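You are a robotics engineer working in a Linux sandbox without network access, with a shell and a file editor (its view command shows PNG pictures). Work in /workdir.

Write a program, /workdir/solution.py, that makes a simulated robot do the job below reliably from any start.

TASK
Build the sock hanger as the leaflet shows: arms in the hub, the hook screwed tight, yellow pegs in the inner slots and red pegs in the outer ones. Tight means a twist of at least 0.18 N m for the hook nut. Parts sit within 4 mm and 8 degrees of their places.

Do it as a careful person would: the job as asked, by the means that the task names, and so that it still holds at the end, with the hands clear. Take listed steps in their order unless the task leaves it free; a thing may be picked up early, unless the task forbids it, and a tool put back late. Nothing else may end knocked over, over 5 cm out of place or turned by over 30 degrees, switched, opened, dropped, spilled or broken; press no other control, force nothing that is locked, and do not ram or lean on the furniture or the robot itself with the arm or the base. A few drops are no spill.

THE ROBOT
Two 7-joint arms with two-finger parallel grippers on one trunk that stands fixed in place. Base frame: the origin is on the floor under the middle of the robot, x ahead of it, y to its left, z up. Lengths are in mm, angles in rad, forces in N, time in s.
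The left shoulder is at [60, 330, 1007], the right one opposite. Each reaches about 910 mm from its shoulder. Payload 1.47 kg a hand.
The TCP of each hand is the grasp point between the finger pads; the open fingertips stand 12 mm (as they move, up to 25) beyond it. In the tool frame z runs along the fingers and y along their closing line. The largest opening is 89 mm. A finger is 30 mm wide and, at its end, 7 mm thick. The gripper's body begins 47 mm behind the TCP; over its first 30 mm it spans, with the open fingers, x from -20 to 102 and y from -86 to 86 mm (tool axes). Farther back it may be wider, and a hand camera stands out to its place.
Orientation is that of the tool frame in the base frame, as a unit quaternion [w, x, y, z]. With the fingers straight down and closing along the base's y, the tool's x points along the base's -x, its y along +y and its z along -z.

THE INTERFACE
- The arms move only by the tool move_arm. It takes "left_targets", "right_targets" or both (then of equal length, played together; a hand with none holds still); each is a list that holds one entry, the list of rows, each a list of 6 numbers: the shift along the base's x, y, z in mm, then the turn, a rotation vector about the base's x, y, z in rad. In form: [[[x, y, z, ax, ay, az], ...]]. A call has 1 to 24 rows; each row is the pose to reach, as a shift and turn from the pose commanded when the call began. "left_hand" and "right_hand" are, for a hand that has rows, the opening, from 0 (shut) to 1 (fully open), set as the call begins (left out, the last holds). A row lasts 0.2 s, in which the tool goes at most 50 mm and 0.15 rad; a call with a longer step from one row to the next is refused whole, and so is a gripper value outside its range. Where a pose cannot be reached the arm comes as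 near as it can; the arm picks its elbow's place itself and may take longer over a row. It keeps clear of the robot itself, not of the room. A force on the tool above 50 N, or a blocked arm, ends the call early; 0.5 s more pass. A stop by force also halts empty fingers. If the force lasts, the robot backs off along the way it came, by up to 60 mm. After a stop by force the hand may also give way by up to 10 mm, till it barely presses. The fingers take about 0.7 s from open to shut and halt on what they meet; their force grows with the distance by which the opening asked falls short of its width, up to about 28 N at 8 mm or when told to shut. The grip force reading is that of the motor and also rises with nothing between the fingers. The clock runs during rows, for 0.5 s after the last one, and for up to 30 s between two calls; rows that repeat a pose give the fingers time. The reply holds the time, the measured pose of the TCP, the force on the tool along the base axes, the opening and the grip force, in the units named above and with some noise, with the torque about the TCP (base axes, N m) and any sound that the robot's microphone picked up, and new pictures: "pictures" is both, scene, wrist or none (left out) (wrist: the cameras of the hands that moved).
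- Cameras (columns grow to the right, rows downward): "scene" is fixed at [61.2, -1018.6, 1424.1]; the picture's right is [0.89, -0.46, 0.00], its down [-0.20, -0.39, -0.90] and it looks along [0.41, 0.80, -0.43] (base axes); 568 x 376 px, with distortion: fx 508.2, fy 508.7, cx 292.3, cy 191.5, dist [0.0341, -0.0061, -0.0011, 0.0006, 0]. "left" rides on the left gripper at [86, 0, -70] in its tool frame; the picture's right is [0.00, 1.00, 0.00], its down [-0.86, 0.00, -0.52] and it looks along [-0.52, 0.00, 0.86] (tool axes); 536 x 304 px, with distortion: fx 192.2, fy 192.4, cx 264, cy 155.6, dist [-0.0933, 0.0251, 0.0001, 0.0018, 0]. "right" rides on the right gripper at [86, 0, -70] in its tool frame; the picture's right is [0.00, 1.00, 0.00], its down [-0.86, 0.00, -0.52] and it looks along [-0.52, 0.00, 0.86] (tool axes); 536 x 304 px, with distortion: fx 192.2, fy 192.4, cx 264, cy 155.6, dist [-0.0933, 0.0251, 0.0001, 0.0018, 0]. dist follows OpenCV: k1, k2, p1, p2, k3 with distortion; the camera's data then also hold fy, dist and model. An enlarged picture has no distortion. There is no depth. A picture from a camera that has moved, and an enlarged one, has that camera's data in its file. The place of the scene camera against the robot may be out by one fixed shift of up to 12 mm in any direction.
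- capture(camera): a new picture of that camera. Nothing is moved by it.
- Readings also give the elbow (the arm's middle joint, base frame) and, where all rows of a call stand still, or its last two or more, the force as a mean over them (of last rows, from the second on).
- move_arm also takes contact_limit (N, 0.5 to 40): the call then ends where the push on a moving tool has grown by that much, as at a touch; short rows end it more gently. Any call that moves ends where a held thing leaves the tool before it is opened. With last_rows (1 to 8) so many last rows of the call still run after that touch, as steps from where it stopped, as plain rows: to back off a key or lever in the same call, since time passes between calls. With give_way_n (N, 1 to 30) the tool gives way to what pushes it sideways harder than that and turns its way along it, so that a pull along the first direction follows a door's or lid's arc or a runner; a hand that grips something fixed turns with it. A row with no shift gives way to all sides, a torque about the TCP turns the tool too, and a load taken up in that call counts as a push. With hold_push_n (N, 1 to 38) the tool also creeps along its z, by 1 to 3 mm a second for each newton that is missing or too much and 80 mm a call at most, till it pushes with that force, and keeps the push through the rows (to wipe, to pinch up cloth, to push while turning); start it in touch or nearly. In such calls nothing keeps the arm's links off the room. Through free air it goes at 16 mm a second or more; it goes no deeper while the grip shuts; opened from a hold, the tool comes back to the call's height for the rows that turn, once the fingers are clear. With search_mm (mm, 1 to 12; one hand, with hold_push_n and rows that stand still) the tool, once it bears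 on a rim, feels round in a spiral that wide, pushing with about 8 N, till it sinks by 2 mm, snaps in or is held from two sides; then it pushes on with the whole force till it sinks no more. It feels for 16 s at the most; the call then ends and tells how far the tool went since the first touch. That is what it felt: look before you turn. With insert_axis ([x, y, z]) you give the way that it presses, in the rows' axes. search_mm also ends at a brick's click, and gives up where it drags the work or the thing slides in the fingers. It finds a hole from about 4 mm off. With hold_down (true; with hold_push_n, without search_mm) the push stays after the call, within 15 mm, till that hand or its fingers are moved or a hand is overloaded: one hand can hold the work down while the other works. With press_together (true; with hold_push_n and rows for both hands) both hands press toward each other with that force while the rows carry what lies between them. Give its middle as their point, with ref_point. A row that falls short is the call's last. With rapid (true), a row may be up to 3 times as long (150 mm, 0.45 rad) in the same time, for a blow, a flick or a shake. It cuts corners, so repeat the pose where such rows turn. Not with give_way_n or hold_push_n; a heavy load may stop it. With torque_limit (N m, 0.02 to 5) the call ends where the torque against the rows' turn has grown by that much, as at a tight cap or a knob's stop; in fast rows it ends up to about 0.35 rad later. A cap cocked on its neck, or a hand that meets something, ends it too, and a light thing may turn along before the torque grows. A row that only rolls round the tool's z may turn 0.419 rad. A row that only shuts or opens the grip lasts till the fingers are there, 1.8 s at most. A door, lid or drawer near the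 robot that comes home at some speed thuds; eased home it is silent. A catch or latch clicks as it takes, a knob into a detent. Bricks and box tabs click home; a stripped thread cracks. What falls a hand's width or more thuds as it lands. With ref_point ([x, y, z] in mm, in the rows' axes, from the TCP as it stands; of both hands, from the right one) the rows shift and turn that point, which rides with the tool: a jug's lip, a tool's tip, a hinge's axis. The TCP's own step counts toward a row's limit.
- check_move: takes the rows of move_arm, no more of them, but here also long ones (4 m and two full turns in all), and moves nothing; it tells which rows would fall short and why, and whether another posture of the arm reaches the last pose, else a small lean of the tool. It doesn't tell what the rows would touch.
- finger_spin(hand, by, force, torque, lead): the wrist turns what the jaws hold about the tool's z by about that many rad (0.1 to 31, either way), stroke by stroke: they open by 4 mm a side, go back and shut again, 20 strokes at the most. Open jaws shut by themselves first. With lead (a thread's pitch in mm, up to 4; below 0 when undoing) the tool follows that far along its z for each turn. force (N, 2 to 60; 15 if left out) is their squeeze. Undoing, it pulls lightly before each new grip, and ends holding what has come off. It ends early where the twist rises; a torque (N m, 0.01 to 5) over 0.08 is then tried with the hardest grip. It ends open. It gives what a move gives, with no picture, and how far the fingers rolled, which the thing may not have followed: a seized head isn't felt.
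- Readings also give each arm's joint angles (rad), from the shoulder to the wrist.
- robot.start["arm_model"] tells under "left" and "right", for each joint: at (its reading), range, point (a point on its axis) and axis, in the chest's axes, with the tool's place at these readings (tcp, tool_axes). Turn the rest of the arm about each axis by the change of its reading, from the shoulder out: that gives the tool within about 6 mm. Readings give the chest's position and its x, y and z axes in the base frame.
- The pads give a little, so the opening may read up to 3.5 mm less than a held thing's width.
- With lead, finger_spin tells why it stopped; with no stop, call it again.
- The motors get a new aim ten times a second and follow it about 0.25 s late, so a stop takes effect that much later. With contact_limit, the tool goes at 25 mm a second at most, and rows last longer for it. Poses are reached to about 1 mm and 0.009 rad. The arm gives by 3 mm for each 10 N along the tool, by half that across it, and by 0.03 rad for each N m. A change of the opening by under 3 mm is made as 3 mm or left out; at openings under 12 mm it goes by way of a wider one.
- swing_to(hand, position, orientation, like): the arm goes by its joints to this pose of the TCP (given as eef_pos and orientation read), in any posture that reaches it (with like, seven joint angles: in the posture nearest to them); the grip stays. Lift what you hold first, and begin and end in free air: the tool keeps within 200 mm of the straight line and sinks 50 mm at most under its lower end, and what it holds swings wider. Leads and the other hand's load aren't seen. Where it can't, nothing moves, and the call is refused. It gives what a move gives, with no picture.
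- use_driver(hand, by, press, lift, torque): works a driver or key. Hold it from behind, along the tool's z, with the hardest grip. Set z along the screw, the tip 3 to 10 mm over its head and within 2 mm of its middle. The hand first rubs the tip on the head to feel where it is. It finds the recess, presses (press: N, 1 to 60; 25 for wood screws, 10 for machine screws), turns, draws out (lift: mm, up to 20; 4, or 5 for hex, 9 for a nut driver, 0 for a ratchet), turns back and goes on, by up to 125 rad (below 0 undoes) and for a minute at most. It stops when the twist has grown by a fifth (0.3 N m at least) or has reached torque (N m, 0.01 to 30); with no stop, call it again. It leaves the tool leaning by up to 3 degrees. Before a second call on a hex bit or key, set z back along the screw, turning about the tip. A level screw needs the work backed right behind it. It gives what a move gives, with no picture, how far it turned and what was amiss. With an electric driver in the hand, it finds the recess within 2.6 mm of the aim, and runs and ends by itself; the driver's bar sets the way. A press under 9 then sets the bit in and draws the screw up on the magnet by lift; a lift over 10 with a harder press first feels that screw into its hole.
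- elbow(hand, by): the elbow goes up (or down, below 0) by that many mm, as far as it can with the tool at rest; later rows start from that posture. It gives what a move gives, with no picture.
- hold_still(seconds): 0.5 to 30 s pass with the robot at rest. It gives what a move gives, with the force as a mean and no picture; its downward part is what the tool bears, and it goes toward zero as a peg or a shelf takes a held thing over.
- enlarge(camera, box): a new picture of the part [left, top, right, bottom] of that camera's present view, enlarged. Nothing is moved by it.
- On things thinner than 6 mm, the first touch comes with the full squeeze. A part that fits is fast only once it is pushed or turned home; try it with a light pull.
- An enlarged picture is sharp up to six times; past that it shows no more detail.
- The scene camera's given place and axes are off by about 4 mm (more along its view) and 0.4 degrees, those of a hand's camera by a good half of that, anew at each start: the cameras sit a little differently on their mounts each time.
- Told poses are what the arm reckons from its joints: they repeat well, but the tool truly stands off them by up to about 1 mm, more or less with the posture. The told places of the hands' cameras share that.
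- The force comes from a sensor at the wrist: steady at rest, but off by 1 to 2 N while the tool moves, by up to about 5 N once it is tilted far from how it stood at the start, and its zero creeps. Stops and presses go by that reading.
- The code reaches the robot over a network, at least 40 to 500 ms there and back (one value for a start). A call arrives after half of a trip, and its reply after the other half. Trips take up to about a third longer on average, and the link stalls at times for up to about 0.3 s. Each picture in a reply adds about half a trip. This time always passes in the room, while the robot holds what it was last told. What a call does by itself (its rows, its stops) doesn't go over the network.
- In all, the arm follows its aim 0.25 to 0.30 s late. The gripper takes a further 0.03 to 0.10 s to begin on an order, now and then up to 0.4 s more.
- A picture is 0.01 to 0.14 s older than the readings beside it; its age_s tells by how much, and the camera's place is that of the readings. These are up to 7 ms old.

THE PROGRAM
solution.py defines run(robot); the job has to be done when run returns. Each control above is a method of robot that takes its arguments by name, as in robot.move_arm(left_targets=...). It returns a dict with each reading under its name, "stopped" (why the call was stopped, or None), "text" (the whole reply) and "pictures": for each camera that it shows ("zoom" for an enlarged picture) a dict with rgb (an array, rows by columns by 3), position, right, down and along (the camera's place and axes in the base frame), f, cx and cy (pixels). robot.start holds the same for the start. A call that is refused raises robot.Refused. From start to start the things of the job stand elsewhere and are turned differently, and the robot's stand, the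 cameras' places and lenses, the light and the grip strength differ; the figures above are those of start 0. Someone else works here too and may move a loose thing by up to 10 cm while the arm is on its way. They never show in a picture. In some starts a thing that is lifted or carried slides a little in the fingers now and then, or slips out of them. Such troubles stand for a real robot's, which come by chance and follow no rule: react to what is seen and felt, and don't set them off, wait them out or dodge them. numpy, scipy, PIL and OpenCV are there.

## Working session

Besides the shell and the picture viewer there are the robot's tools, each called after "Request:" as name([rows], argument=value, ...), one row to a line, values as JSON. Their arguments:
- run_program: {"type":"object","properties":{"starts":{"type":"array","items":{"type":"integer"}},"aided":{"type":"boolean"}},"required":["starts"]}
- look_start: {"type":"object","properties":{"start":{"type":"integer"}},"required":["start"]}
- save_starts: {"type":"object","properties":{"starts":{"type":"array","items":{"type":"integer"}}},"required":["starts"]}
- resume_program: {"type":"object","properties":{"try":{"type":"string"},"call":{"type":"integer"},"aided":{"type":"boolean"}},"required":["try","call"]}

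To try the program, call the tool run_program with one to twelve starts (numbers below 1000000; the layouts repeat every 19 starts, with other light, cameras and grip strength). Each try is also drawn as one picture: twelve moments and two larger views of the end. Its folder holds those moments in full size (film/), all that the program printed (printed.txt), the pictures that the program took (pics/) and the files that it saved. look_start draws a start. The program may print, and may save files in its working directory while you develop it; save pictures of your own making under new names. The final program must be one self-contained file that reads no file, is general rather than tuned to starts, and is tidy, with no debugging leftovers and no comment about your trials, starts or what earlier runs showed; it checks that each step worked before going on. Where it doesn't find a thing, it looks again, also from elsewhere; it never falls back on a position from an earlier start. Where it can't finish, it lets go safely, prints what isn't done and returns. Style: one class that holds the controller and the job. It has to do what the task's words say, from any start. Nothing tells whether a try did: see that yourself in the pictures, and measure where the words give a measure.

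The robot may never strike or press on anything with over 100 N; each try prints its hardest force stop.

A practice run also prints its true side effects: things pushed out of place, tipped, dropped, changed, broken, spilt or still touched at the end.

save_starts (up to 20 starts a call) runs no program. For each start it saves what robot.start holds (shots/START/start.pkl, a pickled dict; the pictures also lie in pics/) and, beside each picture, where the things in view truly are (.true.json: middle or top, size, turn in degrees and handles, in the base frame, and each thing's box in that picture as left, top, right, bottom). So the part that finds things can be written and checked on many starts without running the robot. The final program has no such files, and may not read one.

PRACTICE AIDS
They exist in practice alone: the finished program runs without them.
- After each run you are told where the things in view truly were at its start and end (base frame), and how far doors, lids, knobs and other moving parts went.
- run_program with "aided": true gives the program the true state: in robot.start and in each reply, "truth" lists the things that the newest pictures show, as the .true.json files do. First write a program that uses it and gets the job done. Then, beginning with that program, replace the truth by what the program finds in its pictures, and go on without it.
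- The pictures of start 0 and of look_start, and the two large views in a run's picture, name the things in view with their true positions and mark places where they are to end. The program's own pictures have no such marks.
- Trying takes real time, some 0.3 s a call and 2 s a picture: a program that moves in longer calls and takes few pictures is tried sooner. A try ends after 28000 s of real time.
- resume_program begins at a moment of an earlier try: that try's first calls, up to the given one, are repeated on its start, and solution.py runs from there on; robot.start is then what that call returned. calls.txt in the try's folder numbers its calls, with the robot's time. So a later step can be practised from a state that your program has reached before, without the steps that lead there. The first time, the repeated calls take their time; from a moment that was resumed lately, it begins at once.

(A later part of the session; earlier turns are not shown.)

```bash
cd /workdir; ls; wc -l dev/*.py; cat mk.sh; cat dev/p1_geometry.py
```

```text
dev
lg.sh
mk.sh
pics
runs
shots
solution.py
start0
    15 dev/data.py
    22 dev/dbg.py
    35 dev/dims.py
    25 dev/e1.py
    19 dev/e2.py
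    33 dev/e3.py
    34 dev/e4.py
    29 dev/e5.py
    97 dev/fit0.py
    41 dev/kin.py
    54 dev/lib0.py
    11 dev/mont.py
    10 dev/om.py
   328 dev/p1_geometry.py
   124 dev/p2_vision.py
   252 dev/p2b_search.py
   257 dev/p3_control.py
   641 dev/p4_job.py
     4 dev/p5_run.py
    13 dev/show.py
    27 dev/t_detect.py
    11 dev/t_leaf.py
    47 dev/x1.py
    17 dev/x2.py
    10 dev/x3.py
    32 dev/x4.py
    79 dev/x_common.py
  2267 total
#!/bin/bash
# mk.sh final | dev [statefile [mode]]
cd /workdir; P="dev/p1_geometry.py dev/p2_vision.py dev/p2b_search.py dev/p3_control.py dev/p4_job.py"
if [ "$1" = final ]; then cat $P dev/p5_run.py > solution.py
else cat $P dev/dbg.py dev/x_common.py > solution.py
  if [ -n "$2" ]; then echo "RESUME='/workdir/runs/$2'; RESUME_MODE=${3:-1}" >> solution.py; fi
fi
python -c "import ast;ast.parse(open('solution.py').read())"
"""Builds the sock hanger: arms into the hub, hook nut screwed tight, yellow pegs, red pegs.

Every part is located by fitting its edge model to pictures from the hand cameras. Grasps, hand-overs
and paths are chosen with the arms' own kinematics and a clearance check. Poses are 4 x 4 matrices in
the base frame; lengths are in mm and angles in rad.
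"""
from functools import lru_cache
from itertools import permutations, product
from types import SimpleNamespace as Record

import cv2
import numpy as np
from numpy.linalg import inv, norm
from scipy.spatial import ConvexHull
from scipy.spatial.transform import Rotation

HANDS = ("left", "right")
OTHER = {"left": "right", "right": "left"}
X, Y, Z = np.eye(3)
PI = np.pi
FULL_OPENING = 88.9
TABLE_HEIGHT = 740.0
BOARD = 8.0                                # thickness of the boards that the parts lie on
HUB_HEIGHT = 104.0                         # from the table to the top of the hub's crown
ARM_SEAT = 12.55                           # from the hub's axis to the head of a seated arm
SLOTS = {"yellow": 59.5, "red": 103.5}     # from an arm's head to the slot for each colour
PEG_HEAD, PEG_LENGTH = 12.0, 72.0
STUD = 12.0                                # height of the threaded stud over the crown
THREAD, CLAMPED, PITCH = 8.0, 2.0, 2.0     # the nut's height over the crown as it catches and when down; its pitch
TIGHT, PUSH = 0.30, 32.0                   # the twist aimed at, in N m, and the push that keeps the hub still, in N
BINS, SPAN = 12, 70                        # edge directions told apart; the widest slide, in pixels
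RING = 58.1                                # from the nut's underside to the middle of its hook
FOUND = 0.45                               # the least score of a fit that is believed


class Setback(Exception):
    """A step did not work; the job goes on from what is seen afterwards."""


def among(thing, things):
    return any(thing is other for other in things)


def cheapest(options, bound, extra):
    """The option whose bound and extra cost add up to the least, or None; options come sorted by their bound."""
    best, least = None, np.inf
    for option in options:
        if bound(option) >= least - 0.2:
            break
        if bound(option) + extra(option) < least:
            best, least = option, bound(option) + extra(option)
    return best


# ---------------------------------------------------------------- poses

def shift(x=0.0, y=0.0, z=0.0):
    pose = np.eye(4)
    pose[:3, 3] = x, y, z
    return pose


def turn(x=0.0, y=0.0, z=0.0):
    pose = np.eye(4)
    pose[:3, :3] = Rotation.from_rotvec([x, y, z]).as_matrix()
    return pose


def frame(origin, x, y, z):
    pose = shift(*origin)
    pose[:3, :3] = Rotation.from_matrix(np.column_stack([x, y, z])).as_matrix()
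    return pose


def nudge(step):
    return shift(*step[:3]) @ turn(*step[3:])


def apply(pose, points):
    return np.asarray(points, float) @ pose[:3, :3].T + pose[:3, 3]


def unit(v):
    return v / (norm(v, axis=-1, keepdims=True) + 1e-12)


def between(a, b):
    """The shift and the rotation vector, in base axes, that lead from pose a to pose b."""
    return np.r_[b[:3, 3] - a[:3, 3], Rotation.from_matrix(b[:3, :3] @ a[:3, :3].T).as_rotvec()]


def advance(pose, step):
    moved = turn(*step[3:]) @ pose
    moved[:3, 3] = pose[:3, 3] + step[:3]
    return moved


def apart(a, b):
    step = between(a, b)
    return norm(step[:3]), norm(step[3:])


def about(point, rotation):
    return shift(*point) @ rotation @ shift(*-np.asarray(point, float))


def heading(v):
    return np.arctan2(v[1], v[0])


def wrap(angle, period=2 * PI):
    return (angle + period / 2) % period - period / 2


def upright(yaw, lean=0.0):
    """Tool pointing down with its camera towards yaw; lean swings the fingers towards the camera."""
    return turn(z=yaw) @ turn(x=PI) @ turn(y=lean)


# ---------------------------------------------------------------- shapes

def box(x0, x1, y0, y1, z0, z1):
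    return np.array(list(product((x0, x1), (y0, y1), (z0, z1))), float)


def drum(*rings, sides=16):
    """Corners of a convex body of revolution given as (radius, height) pairs."""
    a = np.arange(sides) * 2 * PI / sides
    return np.vstack([np.c_[r * np.cos(a), r * np.sin(a), np.full(sides, z)] for r, z in rings])


def line(a, b, count, radius=0.0):
    """Edge samples as rows of point, tangent and radius; a radius marks the outline of a rod."""
    a, b = np.array(a, float), np.array(b, float)
    t = (np.arange(count)[:, None] + 0.75) / (count + 0.5)
    return np.c_[a + t * (b - a), np.tile(unit(b - a), (count, 1)), np.full(count, radius)]


def rod(a, b, count, radius):
    return np.vstack([line(a, b, count, radius), line(a, b, count, -radius)])


def circle(radius, z, count):
    a = np.arange(count) * 2 * PI / count
    flat = np.zeros(count)
    return np.c_[radius * np.cos(a), radius * np.sin(a), flat + z, -np.sin(a), np.cos(a), flat, flat]


def outline(corners, z, counts):
    ends = zip(corners, corners[1:] + corners[:1], counts)
    return np.vstack([line((*a, z), (*b, z), n) for a, b, n in ends])


def rectangle(x0, x1, half, z, counts):
    return outline([(x0, half), (x1, half), (x1, -half), (x0, -half)], z, counts * 2)


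def moved_edges(pose, edges):
    return np.c_[apply(pose, edges[:, :3]), edges[:, 3:6] @ pose[:3, :3].T, edges[:, 6]]


def skin_of(bodies, spacing):
    """Points that cover the surfaces of convex bodies."""
    points = []
    for corners in bodies:
        for triangle in corners[ConvexHull(corners).simplices]:
            n = int(norm(triangle - np.roll(triangle, 1, 0), axis=1).max() / spacing * 1.5) + 1
            weights = [(i, j, n - i - j) for i in range(n + 1) for j in range(n + 1 - i)]
            points.append(np.array(weights) / n @ triangle)
    points = np.vstack(points)
    first = np.unique(np.round(points / spacing), axis=0, return_index=True)[1]
    return np.vstack([points[first], *[corners for corners in bodies if len(corners) <= 16]])


def shape(bodies, edges=(), spacing=8.0):
    """A rigid thing: convex bodies for clearance and occlusion, edges for fitting."""
    planes = [np.unique(ConvexHull(corners).equations.round(5), axis=0) for corners in bodies]
    corners = np.vstack(bodies)
    centre = (corners.min(0) + corners.max(0)) / 2
    return Record(bodies=bodies, planes=np.vstack(planes), corners=corners, centre=centre,
                  starts=np.cumsum([0] + [len(p) for p in planes[:-1]]),
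                  radius=norm(corners - centre, axis=1).max(), skin=skin_of(bodies, spacing),
                  edges=np.vstack(edges) if len(edges) else None)


def hub_shape():
    """Origin in the middle of the crown's top, a T-slot on each of the x and y axes."""
    bodies = [box(-12.2, 12.2, -12.2, 12.2, -20, 0), drum((32, -24), (32, -20), sides=24), drum((4, 0), (4, STUD)),
              drum((15, -99), (15, -24)), drum((50, -HUB_HEIGHT), (50, -98.6), sides=24)]
    edges = [circle(32, -19.7, 48), circle(49.9, -98.6, 72)]
    for k in range(4):
        pose = turn(z=k * PI / 2)
        parts = [line((12.2, -8.45, 0), (12.2, 8.45, 0), 5)]
        for s in (1, -1):
            wall = [(12.2, 8.45 * s), (20.9, 8.45 * s), (20.9, 4.5 * s), (27.95, 4.5 * s), (27.95, 12.15 * s),
                    (12.2, 12.15 * s)]
            parts += [outline(wall, 0, [3, 2, 3, 3, 5])] + [line((*c, 0), (*c, -20), 3) for c in wall[2:5]]
            bodies += [apply(pose, box(11, 28, 8.45 * s, 12.2 * s, -20, 0)),
                       apply(pose, box(20.9, 28, 4.5 * s, 12.2 * s, -20, 0))]
        edges.append(moved_edges(pose, np.vstack(parts)))
    return shape(bodies, edges)


def arm_shape():
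    """Origin on the top face at the end of the T-head, x towards the tip."""
    half = [(0, 7.9), (7.8, 7.9), (7.8, 3.95), (21.65, 3.95), (21.65, 10.95), (121.35, 10.95)]
    edges = [outline(half + [(x, -y) for x, y in half[::-1]], 0, [3, 2, 4, 3, 20, 6, 20, 3, 4, 2, 3, 5]),
             rectangle(21.65, 121.35, 10.95, -11.8, [20, 6])]
    for s in (1, -1):
        edges += [line((x, 10.95 * s, 0), (x, 10.95 * s, -11.8), 3) for x in (21.65, 121.35)]
        edges += [line((x, 7.9 * s, 0), (x, 7.9 * s, -17.3), 4) for x in (0, 7.8)]
        edges += [line((9, 2.3 * s, -19.8), (23, 2.3 * s, -19.8), 4), line((2, 6.2 * s, -19.8), (6, 6.2 * s, -19.8), 2)]
    edges += [rectangle(x - 9.15, x + 9.15, 6.28, z, [5, 4]) for x in SLOTS.values() for z in (0, -11.8)]
    bodies = [np.vstack([box(0, 7.8, -7.9, 7.9, -17.5, 0), box(1.7, 6.1, -6.2, 6.2, -19.9, -19)]),
              np.vstack([box(7, 25.3, -3.95, 3.95, -17.5, 0), box(7, 23.6, -2.3, 2.3, -19.9, -19)]),
              box(21.65, 121.35, 6.28, 10.95, -11.8, 0), box(21.65, 121.35, -10.95, -6.28, -11.8, 0)]
    bodies += [box(a, b, -10.95, 10.95, -11.8, 0) for a, b in ((21.65, 50.35), (68.65, 94.35), (112.65, 121.35))]
    return shape(bodies, edges)


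def peg_shape():
    """Origin in the middle of the head's top, x along the head, the legs towards -z."""
    legs = [(8.2, -14.5), (8.1, -24), (6.3, -44), (6.1, -63), (4.1, -PEG_LENGTH)]
    edges = [rectangle(-12, 12, 8, -1.2, [7, 5]), rectangle(-12, 12, 8, -PEG_HEAD, [7, 5]),
             rectangle(-4.1, 4.1, 5.3, -PEG_LENGTH, [3, 4])]
    for s, t in product((1, -1), repeat=2):
        edges.append(line((12 * s, 8 * t, -1.2), (12 * s, 8 * t, -PEG_HEAD), 3))
        edges += [line((a[0] * s, 5.3 * t, a[1]), (b[0] * s, 5.3 * t, b[1]), n)
                  for a, b, n in zip(legs, legs[1:], (3, 5, 5, 3))]
    rings = [box(-x, x, -5.3, 5.3, z, z) for x, z in legs]
    bodies = [np.vstack([box(-12, 12, -8, 8, -PEG_HEAD, -1.2), box(-10.8, 10.8, -6.8, 6.8, -1, 0)]),
              np.vstack(rings[:3]), np.vstack(rings[2:])]
    return shape(bodies, edges, 6.0)


def nut_shape():
    """Origin in the middle of the disc's underside, z up the hook, which bulges towards +x."""
    path = [(0, 0, 18.7), (0, 0, 29.6)]
    path += [(21.05 * np.cos(a), 0, RING + 21.05 * np.sin(a)) for a in np.linspace(-0.59, 3.6, 11)]
    edges = [circle(26, 0, 40), circle(26, 11.9, 40), circle(5.4, 0, 10), rod((0, 0, 1), (0, 0, 11), 4, 27.3)]
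    edges += [rod(a, b, n, 4) for a, b, n in zip(path, path[1:], [4, 7] + [2] * 10)]
    bodies = [drum((26, 0), (26, 11.9), (7.7, 18.7), sides=24)]
    for a, b in zip(np.array(path), np.array(path[1:])):
        along = unit(b - a)
        bodies.append(apply(frame(a, Y, np.cross(along, Y), along), drum((4, 0), (4, norm(b - a)), sides=6)))
    return shape(bodies, edges)


def leaflet_shape():
    """Origin in the middle of the front lower edge, x to the back."""
    edges = [line((0, -209, 6), (0, 209, 6), 40)] + [line((0, y, 6), (48, y, 90), 16) for y in (-209, 209)]
    bodies = [np.vstack([box(0, 193, -210, 210, 0, 6), box(147, 153, -210, 210, 268, 268)])]
    return shape(bodies, edges, 80.0)


def joined(members):
    """One shape, for fitting only, out of (pose, shape) pairs."""
    counts = np.cumsum([0] + [len(body.planes) for _, body in members])
    return Record(planes=np.vstack([body.planes @ inv(pose) for pose, body in members]), centre=members[0][1].centre,
                  starts=np.concatenate([body.starts + count for (_, body), count in zip(members, counts)]),
                  edges=np.vstack([moved_edges(pose, body.edges) for pose, body in members]))


def fingertip(opening):
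    """How far the fingertips stand beyond the TCP."""
    return np.sqrt(55.0 ** 2 - (opening / 2 - 9) ** 2) - 30


@lru_cache(maxsize=None)
def gripper_shape(opening):
    tip, y = fingertip(opening), opening / 2
    knuckle = 49 + 0.42 * opening, -32 - 0.36 * opening
    bodies = [np.vstack([box(-20, 20, -42, 42, -49, -48), box(-27, 27, -52, 52, -90, -62),
                         box(-38, 38, -40, 40, -150, -140)]),
              box(-55, -27, -14, 14, -130, -76), box(70, 105, -15, 15, -97, -48),
              np.vstack([box(35, 36, -6, 6, -122, -106), box(79, 80, -6, 6, -92, -76)])]
    for s in (1, -1):
        link = [(y, tip - 44), (y + 13, tip - 36), knuckle, (knuckle[0], knuckle[1] - 10), (50, -82), (15, -52)]
        bodies += [np.vstack([box(-15.5, 15.5, s * y, s * (y + 6.5), tip - 45, tip - 3.5),
                              box(-12, 12, s * y, s * (y + 6), tip - 1, tip)]),
                   box(-9, 9, s * (y + 6), s * (y + 13), tip - 45, tip - 9),
                   np.array([(x, s * a, b) for a, b in link for x in (-15, 15)])]
    hand = shape(bodies, spacing=13.0)
    hand.blinds = shape(bodies[:1] + bodies[4:], spacing=100.0)
    hand.skin = np.vstack([hand.skin, skin_of([bodies[4], bodies[7]], 6.0)])
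    return hand


def distance(body, points):
    """A lower bound of each point's distance from a shape, in the shape's frame; negative inside."""
    heights = points @ body.planes[:, :3].T + body.planes[:, 3]
    return np.maximum.reduceat(heights, body.starts, axis=1).min(1)


def strayed(body, a, b):
    """How far any corner of a shape moves between two poses."""
    return norm(apply(a, body.corners) - apply(b, body.corners), axis=1).max()


def gap(points, obstacles, radii=0.0):
    """The least distance, up to 40 mm, of points or balls from (pose, shape) pairs."""
    least, radii = 40.0, np.broadcast_to(radii, len(points))
    for pose, body in obstacles:
        near = norm(points - apply(pose, body.centre), axis=1) < body.radius + radii + least
        if near.any():
            least = min(least, (distance(body, apply(inv(pose), points[near])) - radii[near]).min())
    return least


def room(pose, body, obstacles):
    """The least distance of a shape from (pose, shape) pairs, tested from both sides."""
    skins = [apply(place, other.skin) for place, other in obstacles]
    return min(gap(apply(pose, body.skin), obstacles), gap(np.vstack(skins), [(pose, body)]))


def hidden(body, points, eye, margin):
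    """Which points the shape, grown by the margin, hides from the eye; all in the shape's frame."""
    normals = body.planes[:, :3].T
    rate = (eye - points) @ normals
    rate[np.abs(rate) < 1e-9] = 1e-9
    t = (margin - body.planes[:, 3] - points @ normals) / rate
    enter = np.maximum.reduceat(np.where(rate < 0, t, 0), body.starts, axis=1)
    leave = np.minimum.reduceat(np.where(rate > 0, t, 1), body.starts, axis=1)
    return (np.maximum(enter, 0) < np.minimum(leave, 1)).any(1)


HUB, ARM, PEG, NUT, LEAFLET = hub_shape(), arm_shape(), peg_shape(), nut_shape(), leaflet_shape()
RACK = shape([box(-28, 28, -13, 13, -PEG_LENGTH, -43)])    # the piece of rack round a peg, in the peg's frame
```

```bash
cd /workdir; cat dev/p2_vision.py dev/p2b_search.py
```

```text
# ---------------------------------------------------------------- pictures

def camera_pose(picture):
    return frame(picture["position"], picture["right"], picture["down"], picture["along"])


def make_view(rgb, f, middle, camera, blinds):
    """A distortion-free picture with its camera's pose and the (pose, shape) pairs that block it."""
    image = cv2.GaussianBlur(np.sqrt(rgb), (0, 0), 0.7)
    grain = np.median(norm(np.diff(image, axis=1), axis=2))
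    return Record(rgb=rgb, image=image, threshold=max(0.011, 1.5 * grain), camera=camera, blinds=blinds,
                  f=f, middle=np.array(middle), size=np.array(rgb.shape[1::-1]), maps={})


def reduced(view, point):
    """The view at about a pixel for each mm at the point."""
    scale = min(1.0, 1.1 * norm(point - view.camera[:3, 3]) / view.f)
    rgb = cv2.resize(view.rgb, None, fx=scale, fy=scale, interpolation=cv2.INTER_AREA)
    return make_view(rgb, view.f * scale, (view.middle + 0.5) * scale - 0.5, view.camera, view.blinds)


def project(view, points):
    local = (points - view.camera[:3, 3]) @ view.camera[:3, :3]
    return view.middle + view.f * local[..., :2] / np.maximum(local[..., 2:], 1.0)


def inside(view, pixels, border):
    return ((pixels >= border) & (pixels <= view.size - 1 - border)).all(-1)


def sample(image, pixels):
    pixels = pixels.astype(np.float32)
    return cv2.remap(image, pixels[..., 0], pixels[..., 1], cv2.INTER_LINEAR, borderMode=cv2.BORDER_REPLICATE)


def unblocked(view, points):
    """Which points lie behind none of the view's blinds."""
    eye, clear = view.camera[:3, 3], np.ones(len(points), bool)
    rays = unit(points - eye)
    for place, blind in view.blinds:
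        near = clear & (norm(np.cross(rays, apply(place, blind.centre) - eye), axis=1) < blind.radius + 2)
        if near.any():
            back = inv(place)
            clear[near] = ~hidden(blind, apply(back, points[near]), apply(back, eye), 0.8)
    return clear


def visible_edges(view, body, pose, border=3):
    """The edge samples that the view shows: their points in the body's frame, pixels and normals."""
    local_eye = apply(inv(pose), view.camera[:3, 3])
    points, tangents, radii = np.split(body.edges, [3, 6], axis=1)
    rays = unit(points - local_eye)
    across = np.cross(tangents, rays)
    points = points + unit(across) * radii
    world = apply(pose, points)
    pixels = project(view, world)
    along = unit(project(view, apply(pose, points + tangents)) - pixels)
    shown = inside(view, pixels, border) & (norm(across, axis=1) > 0.25) & ~hidden(body, points, local_eye, -0.25)
    shown[shown] = unblocked(view, world[shown])
    return points[shown], pixels[shown], np.c_[along[:, 1], -along[:, 0]][shown]


def find_edges(view, pixels, normals, window):
    """The offset along each normal to the likeliest edge within the window, and whether there is one."""
    offsets = np.arange(-window - 1, window + 1.1, 0.5)
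    lines = pixels[:, None] + offsets[:, None] * normals[:, None]
    side = np.c_[-normals[:, 1], normals[:, 0]][:, None]
    profile = sum(sample(view.image, lines + k * side) for k in (-1.5, 0, 1.5)) / 3
    slope = norm(profile[:, 2:] - profile[:, :-2], axis=2)
    before, here, after, offsets = slope[:, :-2], slope[:, 1:-1], slope[:, 2:], offsets[2:-2]
    peaks = (here >= before) & (here > after) & (here > view.threshold)
    merit = peaks * np.sqrt(here) * np.exp(-(offsets / (0.85 * window)) ** 2)
    best = np.arange(len(pixels)), merit.argmax(1)
    bend = np.minimum(before[best] - 2 * here[best] + after[best], -1e-9)
    return offsets[best[1]] + np.clip(0.25 * (before[best] - after[best]) / bend, -0.5, 0.5), merit[best] > 0


def match_edges(view, body, pose, window):
    points, pixels, normals = visible_edges(view, body, pose)
    if not len(points):
        return points, pixels, normals, 0
    offsets, found = find_edges(view, pixels, normals, window)
    return points[found], (pixels + offsets[:, None] * normals)[found], normals[found], len(points)


def edge_errors(view, pose, points, targets, normals):
    """Pixel errors with their derivatives by a nudge of the body and by a nudge of the camera."""
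    relative = inv(view.camera) @ pose
    local = apply(relative, points)
    flat = local[:, :2] / local[:, 2:]
    errors = ((view.middle + view.f * flat - targets) * normals).sum(1)
    slope = np.c_[normals, -(normals * flat).sum(1)] * view.f / local[:, 2:]
    own = slope @ relative[:3, :3]
    return errors, np.c_[own, np.cross(points, own)], -np.c_[slope, np.cross(local, slope)]


def fit(body, pose, views, windows, spread, pivot=None, trim=None):
    """Moves a pose until the body's edges lie on those of the views.

    spread is the expected error of the pose along and about the axes of pivot, by default the base's axes
    at the body's centre. With trim, the like spread of the camera's mount, the views' cameras are corrected
    too. The result's score is the share of the visible samples that lie on an edge.
    """
    pivot = shift(*apply(pose, body.centre)) if pivot is None else pivot
    offset = inv(pivot) @ pose
    stiffness = 1 / np.square(np.r_[spread, trim if trim else [1e-6] * 6])
    gone = np.zeros(12)
    for window in windows:
        matches = [match_edges(view, body, pivot @ offset, window) for view in views]
        for _ in range(3):
            terms = [edge_errors(view, pivot, apply(offset, points), targets, normals)
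                     for view, (points, targets, normals, _) in zip(views, matches)]
            errors = np.concatenate([term[0] for term in terms])
            slopes = np.vstack([np.c_[term[1], term[2]] for term in terms])
            weighted = slopes.T / (max(0.5, window / 4) ** 2 + errors ** 2) / 4
            step = -np.linalg.solve(weighted @ slopes + np.diag(stiffness), weighted @ errors + stiffness * gone)
            gone += step
            pivot = pivot @ nudge(step[:6])
            for view in views if trim else ():
                view.camera = view.camera @ nudge(step[6:])
    count = sum(match[3] for match in matches)
    return Record(pose=pivot @ offset, count=count, score=np.exp(-errors ** 2).sum() / max(count, 25))


# ---------------------------------------------------------------- searching

def ramp(value, low, high):
    return np.clip((value - low) / (high - low), 0, 1)


def tint(rgb, colour):
    """How surely each pixel has the colour, whatever the brightness."""
    red, green, blue = np.moveaxis(rgb + 0.01, -1, 0)
    cool, pale, lit = green / red, blue / green, ramp(red + green, 0.1, 0.2)
    if colour == "teal":
        return lit * ramp(cool, 1.15, 1.7) * ramp(pale, 0.6, 0.72) * ramp(pale, 1.3, 1.15)
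    if colour == "red":
        return lit * ramp(cool, 0.56, 0.42)
    if colour == "yellow":
        return lit * ramp(pale, 0.52, 0.4) * ramp(cool, 0.52, 0.62) * ramp(cool, 1.3, 1.15)
    return lit * ramp(cool * pale, 0.48, 0.62) * ramp(cool, 1.35, 1.2) * ramp(pale, 1.35, 1.2)


def coloured(view, body, pose, colour):
    """The share of the body's visible surface that has the colour."""
    if colour is None:
        return 1.0
    centres = np.array([corners.mean(0) for corners in body.bodies])
    world = apply(pose, np.vstack([centres, 0.5 * (centres[0] + body.bodies[0])]))
    pixels = project(view, world)
    pixels = pixels[inside(view, pixels, 1) & unblocked(view, world)]
    return tint(sample(view.rgb, pixels[None]), colour).mean() if len(pixels) else 1.0


def edge_maps(view, colour):
    """For each direction, how clearly a pixel lies at an edge of the colour that faces that way."""
    if colour not in view.maps:
        plain = colour in ("white", None)
        image = view.image if plain else cv2.GaussianBlur(tint(view.rgb, colour), (0, 0), 0.7)
        dx, dy = (np.atleast_3d(cv2.Sobel(image, cv2.CV_32F, *order)) / 8 for order in ((1, 0), (0, 1)))
        doubled = np.square(dx + 1j * dy).sum(2)
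        strength = np.sqrt(np.abs(doubled))
        crest = np.maximum(strength - cv2.GaussianBlur(strength, (0, 0), 2), 0) ** 2
        crest /= crest + (0.12 * view.threshold if plain else 0.03) ** 2
        maps = []
        for k in range(BINS):
            aligned = np.maximum(np.cos(np.angle(doubled) - 2 * PI * k / BINS), 0) ** 3
            near = cv2.dilate((aligned * crest).astype(np.float32), np.ones((3, 3)))
            maps.append(cv2.GaussianBlur(near, (0, 0), 1) - 0.6 * cv2.GaussianBlur(near, (0, 0), 12))
        view.maps[colour] = np.pad(np.round(100 * np.array(maps)).astype(np.int8), [(0, 0)] + [(2 * SPAN,) * 2] * 2)
    return view.maps[colour]


def cast(view, pixel, point, normal):
    """Where a pixel's ray meets the plane through a point."""
    eye, ray = view.camera[:3, 3], view.camera[:3, :3] @ np.r_[(pixel - view.middle) / view.f, 1]
    return eye + ray * ((point - eye) @ normal) / (ray @ normal)


def slide(view, body, colour, pose, reach, normal=Z):
    """Slides a body's outline over the view, up to reach mm in a plane, to where it scores best."""
    centre = apply(pose, body.centre)
    span = int(min(reach * view.f / norm(centre - view.camera[:3, 3]) + 1, SPAN - 1))
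    _, pixels, normals = visible_edges(view, body, pose, -span)
    if len(pixels) < 12:
        return Record(pose=pose, score=0.0, count=len(pixels))
    bins = np.round(heading(normals.T) * BINS / PI).astype(int) % BINS
    columns, rows = (np.round(pixels).astype(int) + 2 * SPAN - span).T
    windows = np.lib.stride_tricks.sliding_window_view(edge_maps(view, colour), (2 * span + 1,) * 2, axis=(1, 2))
    sums = windows[bins, rows, columns].sum(0, dtype=np.int32)
    row, column = np.unravel_index(sums.argmax(), sums.shape)
    found = cast(view, project(view, centre) + (column - span, row - span), centre, normal)
    return Record(pose=shift(*(found - centre)) @ pose, score=sums.max() / 100 / (len(pixels) + 10), count=len(pixels))


def ranked(results):
    return sorted(results, key=lambda result: -result.score)


def locate(views, body, colour, guesses, reach, spread, pivot=None, tries=3):
    """The best fit to close views, starting from guessed poses that may be off by reach mm.

    Without a pivot the guesses slide over the table; with one they are of a held part and slide across the view.
    """
    centre = apply(guesses[0], body.centre)
    small = [reduced(view, centre) for view in views]
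    normal = Z if pivot is None else unit(centre - views[0].camera[:3, 3])
    slid = ranked(slide(small[0], body, colour, guess, reach, normal) for guess in guesses)
    results = []
    for guess in guesses[:1] + [rough.pose for rough in slid[:tries]]:
        pose = fit(body, guess, small, (5, 3.5, 2.5, 2), spread, pivot).pose
        results.append(fit(body, pose, views, (5, 3, 2, 2), spread, pivot))
        results[-1].score *= ramp(coloured(views[0], body, results[-1].pose, colour), 0.1, 0.45)
    return ranked(results)[0]


def resting(body, rotation, lift=BOARD / 2):
    """The pose of a turned body that lies over the origin."""
    centred = rotation @ shift(*-body.centre)
    return shift(z=lift - apply(centred, body.corners)[:, 2].min()) @ centred


def spun(poses, step, low=0, high=360):
    return [turn(z=np.radians(yaw)) @ pose for pose in poses for yaw in np.arange(low, high, step)]


def sightings(view, body, colour, rests, table):
    """Where a view from above seems to show a body in one of its rests: at its colour, or if white anywhere."""
    def best_at(place, reach):
        return ranked(slide(view, body, colour, shift(*place[:2], table) @ rest, reach) for rest in rests)[0]

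    if colour == "white":
        rough = ranked(best_at(place, 58) for place in PLACES if abs(place[1] - view.camera[1, 3]) < 130)
        return [best_at(apply(result.pose, body.centre), 20) for result in rough[:3]]
    mask, found = tint(view.rgb, colour), []
    height = Z * (table + apply(rests[0], body.centre)[2])
    for _ in range(25):
        _, peak, _, pixel = cv2.minMaxLoc(cv2.GaussianBlur(mask, (0, 0), 3))
        if peak < 0.6:
            break
        place = cast(view, np.array(pixel), height, Z)
        cv2.circle(mask, pixel, 10, 0, -1)
        if unblocked(view, place[None])[0]:
            found.append(best_at(place, body.radius))
            if found[-1].score > 0.3:
                hull = cv2.convexHull(project(view, apply(found[-1].pose, body.corners)).round().astype(np.int32))
                cv2.fillConvexPoly(mask, hull, 0)
                cv2.polylines(mask, [hull], True, 0, 5)
    return found


def search(views, body, colour, rests, table):
    """The sightings of all views, best first, each scored by all the views that show its place."""
    results = []
    for seen in (seen for view in views for seen in sightings(view, body, colour, rests, table)):
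        centre = apply(seen.pose, body.centre)
        showing = [view for view in views if inside(view, project(view, centre), 18) and unblocked(view, centre[None])[0]]
        scores = [slide(view, body, colour, seen.pose, 5).score * (0.5 + coloured(view, body, seen.pose, colour) / 2)
                  for view in showing]
        results.append(Record(pose=seen.pose, centre=centre, score=sum(scores) / (len(scores) + 0.2)))
    distinct = []
    for result in ranked(results):
        if all(norm(result.centre - other.centre) > 22 for other in distinct):
            distinct.append(result)
    return distinct


def bare_table(views, points):
    """How surely the views, above their fingers, show the table's wood at each point: a row a view, nan if unseen."""
    rows = []
    for view in views:
        red, green, blue = np.moveaxis(cv2.GaussianBlur(view.rgb, (0, 0), 1) + 0.01, -1, 0)
        warm = (red > 0.25) & (green > 0.55 * red) & (green < 0.95 * red)
        ratio = blue / red / np.percentile((blue / red)[warm], 25)
        wood = ramp(ratio, 1.25, 1.12) * ramp(ratio, 0.7, 0.8) * ramp(red, 0.1, 0.2)
        pixels = project(view, points)
        shown = inside(view, pixels, 0) & (pixels[..., 1] < 0.62 * view.size[1])
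        rows.append(np.where(shown, sample(wood.astype(np.float32), pixels), np.nan))
    return np.array(rows)


def find_leaflet(views, table):
    """The pose of the leaflet whose face hides the table while wood shows round it."""
    def on_face(ups, sides):
        return np.array([(150 * up, 210 * side, 6 + 262 * up) for up in ups for side in sides])

    face = np.vstack([on_face((0.05, 0.3, 0.6), np.linspace(-0.94, 0.94, 9)), on_face((0.15, 0.45), (-0.94, 0.94))])
    rim = np.vstack([on_face((0.05, 0.15, 0.3, 0.45), (-1.07, 1.07)), line((-14, -210, 0), (-14, 210, 0), 14)[:, :3]])
    poses = np.array([shift(x, y, table) @ turn(z=yaw) for x in range(500, 1000, 12) for y in range(-150, 450, 15)
                      for yaw in np.arange(-0.28, 0.3, 0.07)])
    shares = []
    for points in (face, rim):
        wood = bare_table(views, np.einsum("nij,kj->nki", poses[:, :3, :3], points) + poses[:, None, :3, 3])
        shares.append(np.nansum(wood, (0, 2)) / (np.isfinite(wood).sum((0, 2)) + 5))
    scores = shares[1] - 2 * shares[0]
    return Record(pose=poses[scores.argmax()], score=scores.max())


# ---------------------------------------------------------------- the parts

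def pinches(point, closing, approach, width, depth, cost=0.0, leans=(0.0,)):
    """Grasps in a part's frame: the pads close on both sides of a point and reach depth beyond it."""
    grasps = []
    for side, lean in product((1, -1), leans):
        aside = 12 * np.sin(lean)
        level = frame(point, np.cross(side * closing, approach), side * closing, approach)
        pose = level @ shift(z=depth - (12 - abs(aside)) * abs(np.sin(lean))) @ turn(y=lean)
        grasps.append(Record(pose=pose @ shift(aside, 0, -fingertip(width)), width=width, cost=cost + 2 * abs(lean)))
    return grasps


def arm_grasps():
    grasps = []
    for x in (38, 52, 81, 102):
        cost = abs(x - 50) / 30
        above = pinches((x, 0, 0), Y, -Z, 21.9, 10, cost, (0, 0.35, -0.35, 0.7, -0.7))
        for grasp in above:
            grasp.cost += 2.5 * (grasp.pose[0, 0] > 0)    # the camera should look down on the head
        grasps += above + pinches((x, 0, -11.8), Y, Z, 21.9, 8.5, 0.0, (0, 0.4, -0.4))
        for s in (1, -1):
            grasps += pinches((max(x, 45), 11 * s, -5.9), Z, -s * Y, 11.8, 15, 0.0, (0, 0.4, -0.4))
    return grasps


def peg_grasps():
    grasps = pinches((0, 0, 0), Y, -Z, 16, 10, 0.0, (0, 0.3, -0.3, 0.6, -0.6))
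    grasps += pinches((0, 0, 0), X, -Z, 24, 10, 2.5, (0, 0.3, -0.3))
    for s in (1, -1):
        grasps += pinches((0, 5.3 * s, -52), X, -s * Y, 12.5, 8.5, 0.0, (0, 0.4, -0.4))
        grasps += pinches((6.2 * s, 0, -52), Y, -s * X, 10.6, 9.5, 0.0, (0, 0.4, -0.4))
    return grasps


def nut_grasps():
    grasps = pinches((0, 0, RING), Y, -Z, 8, 19)
    for s in (1, -1):
        grasps += pinches((0, 0, RING), Y, s * X, 8, 4, 1.0, (0, 0.4, -0.4))
    for roll in np.arange(12) * PI / 6:
        across, inwards = turn(z=roll)[:3, :2].T
        grasps += pinches((0, 0, 2), across, inwards, 54, 12, 0.0, (0, 0.35, -0.35))
    return grasps


def hub_grasps():
    crown = [grasp for across in (X, Y) for grasp in pinches((0, 0, 0), across, -Z, 55.9, 14, 0, (0, 0.3, -0.3))]
    return crown + [grasp for across in (X, Y) for grasp in pinches((0, 0, STUD), across, -Z, 8, 10, 3, (0, 0.3))]


def peg_kind(colour):
    lying = [resting(PEG, turn(x=PI / 2 + 0.04)), resting(PEG, turn(y=PI / 2 + 0.11))]
    return Record(name=colour + " peg", shape=PEG, colour=colour, grasps=peg_grasps(), entry=PEG_LENGTH - PEG_HEAD,
                  lift=PEG_LENGTH + 22, rests=spun([resting(PEG, LEVEL, BOARD)], 12, 0, 180), falls=spun(lying, 10),
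                  flips=[LEVEL], symmetry=spun([LEVEL], 180))


# A kind of part: its looks and grasps, how far over its place it enters and is carried, how it usually rests and may
# have fallen, the turns that look alike from afar, and the turns in which it fits its place.
LEVEL = np.eye(4)
BACK = shift(z=-60)
SEATS = spun([shift(ARM_SEAT)], 90)
ARMS = Record(name="arm", shape=ARM, colour="teal", grasps=arm_grasps(), entry=20.0, lift=55.0,
              rests=spun([resting(ARM, turn(x=roll)) for roll in (0, PI / 2)], 6), falls=[],
              flips=[about(ARM.centre, turn(z=yaw) @ turn(x=k * PI / 2)) for yaw in (0, PI) for k in range(4)],
              symmetry=[LEVEL])
HOOK = Record(name="hook nut", shape=NUT, colour="white", grasps=nut_grasps(), entry=STUD - THREAD, lift=70.0,
              rests=spun([resting(NUT, turn(y=-PI / 2))]
                         + [resting(NUT, turn(y=-1.9) @ turn(z=s * PI / 2), 2) for s in (1, -1)], 9),
              falls=spun([resting(NUT, turn(y=PI / 2)), resting(NUT, LEVEL)], 12),
              flips=spun([LEVEL], 45), symmetry=spun([LEVEL], 60, 0, 180))
YELLOW, RED = peg_kind("yellow"), peg_kind("red")
HUBS = Record(name="hub", shape=HUB, colour="white", grasps=hub_grasps(), lift=2.5,
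              rests=spun([resting(HUB, LEVEL, 0)], 10, 0, 90))
STEPS = ARMS, HOOK, YELLOW, RED
PLACES = list(product(range(310, 830, 100), range(-500, 760, 100)))
```

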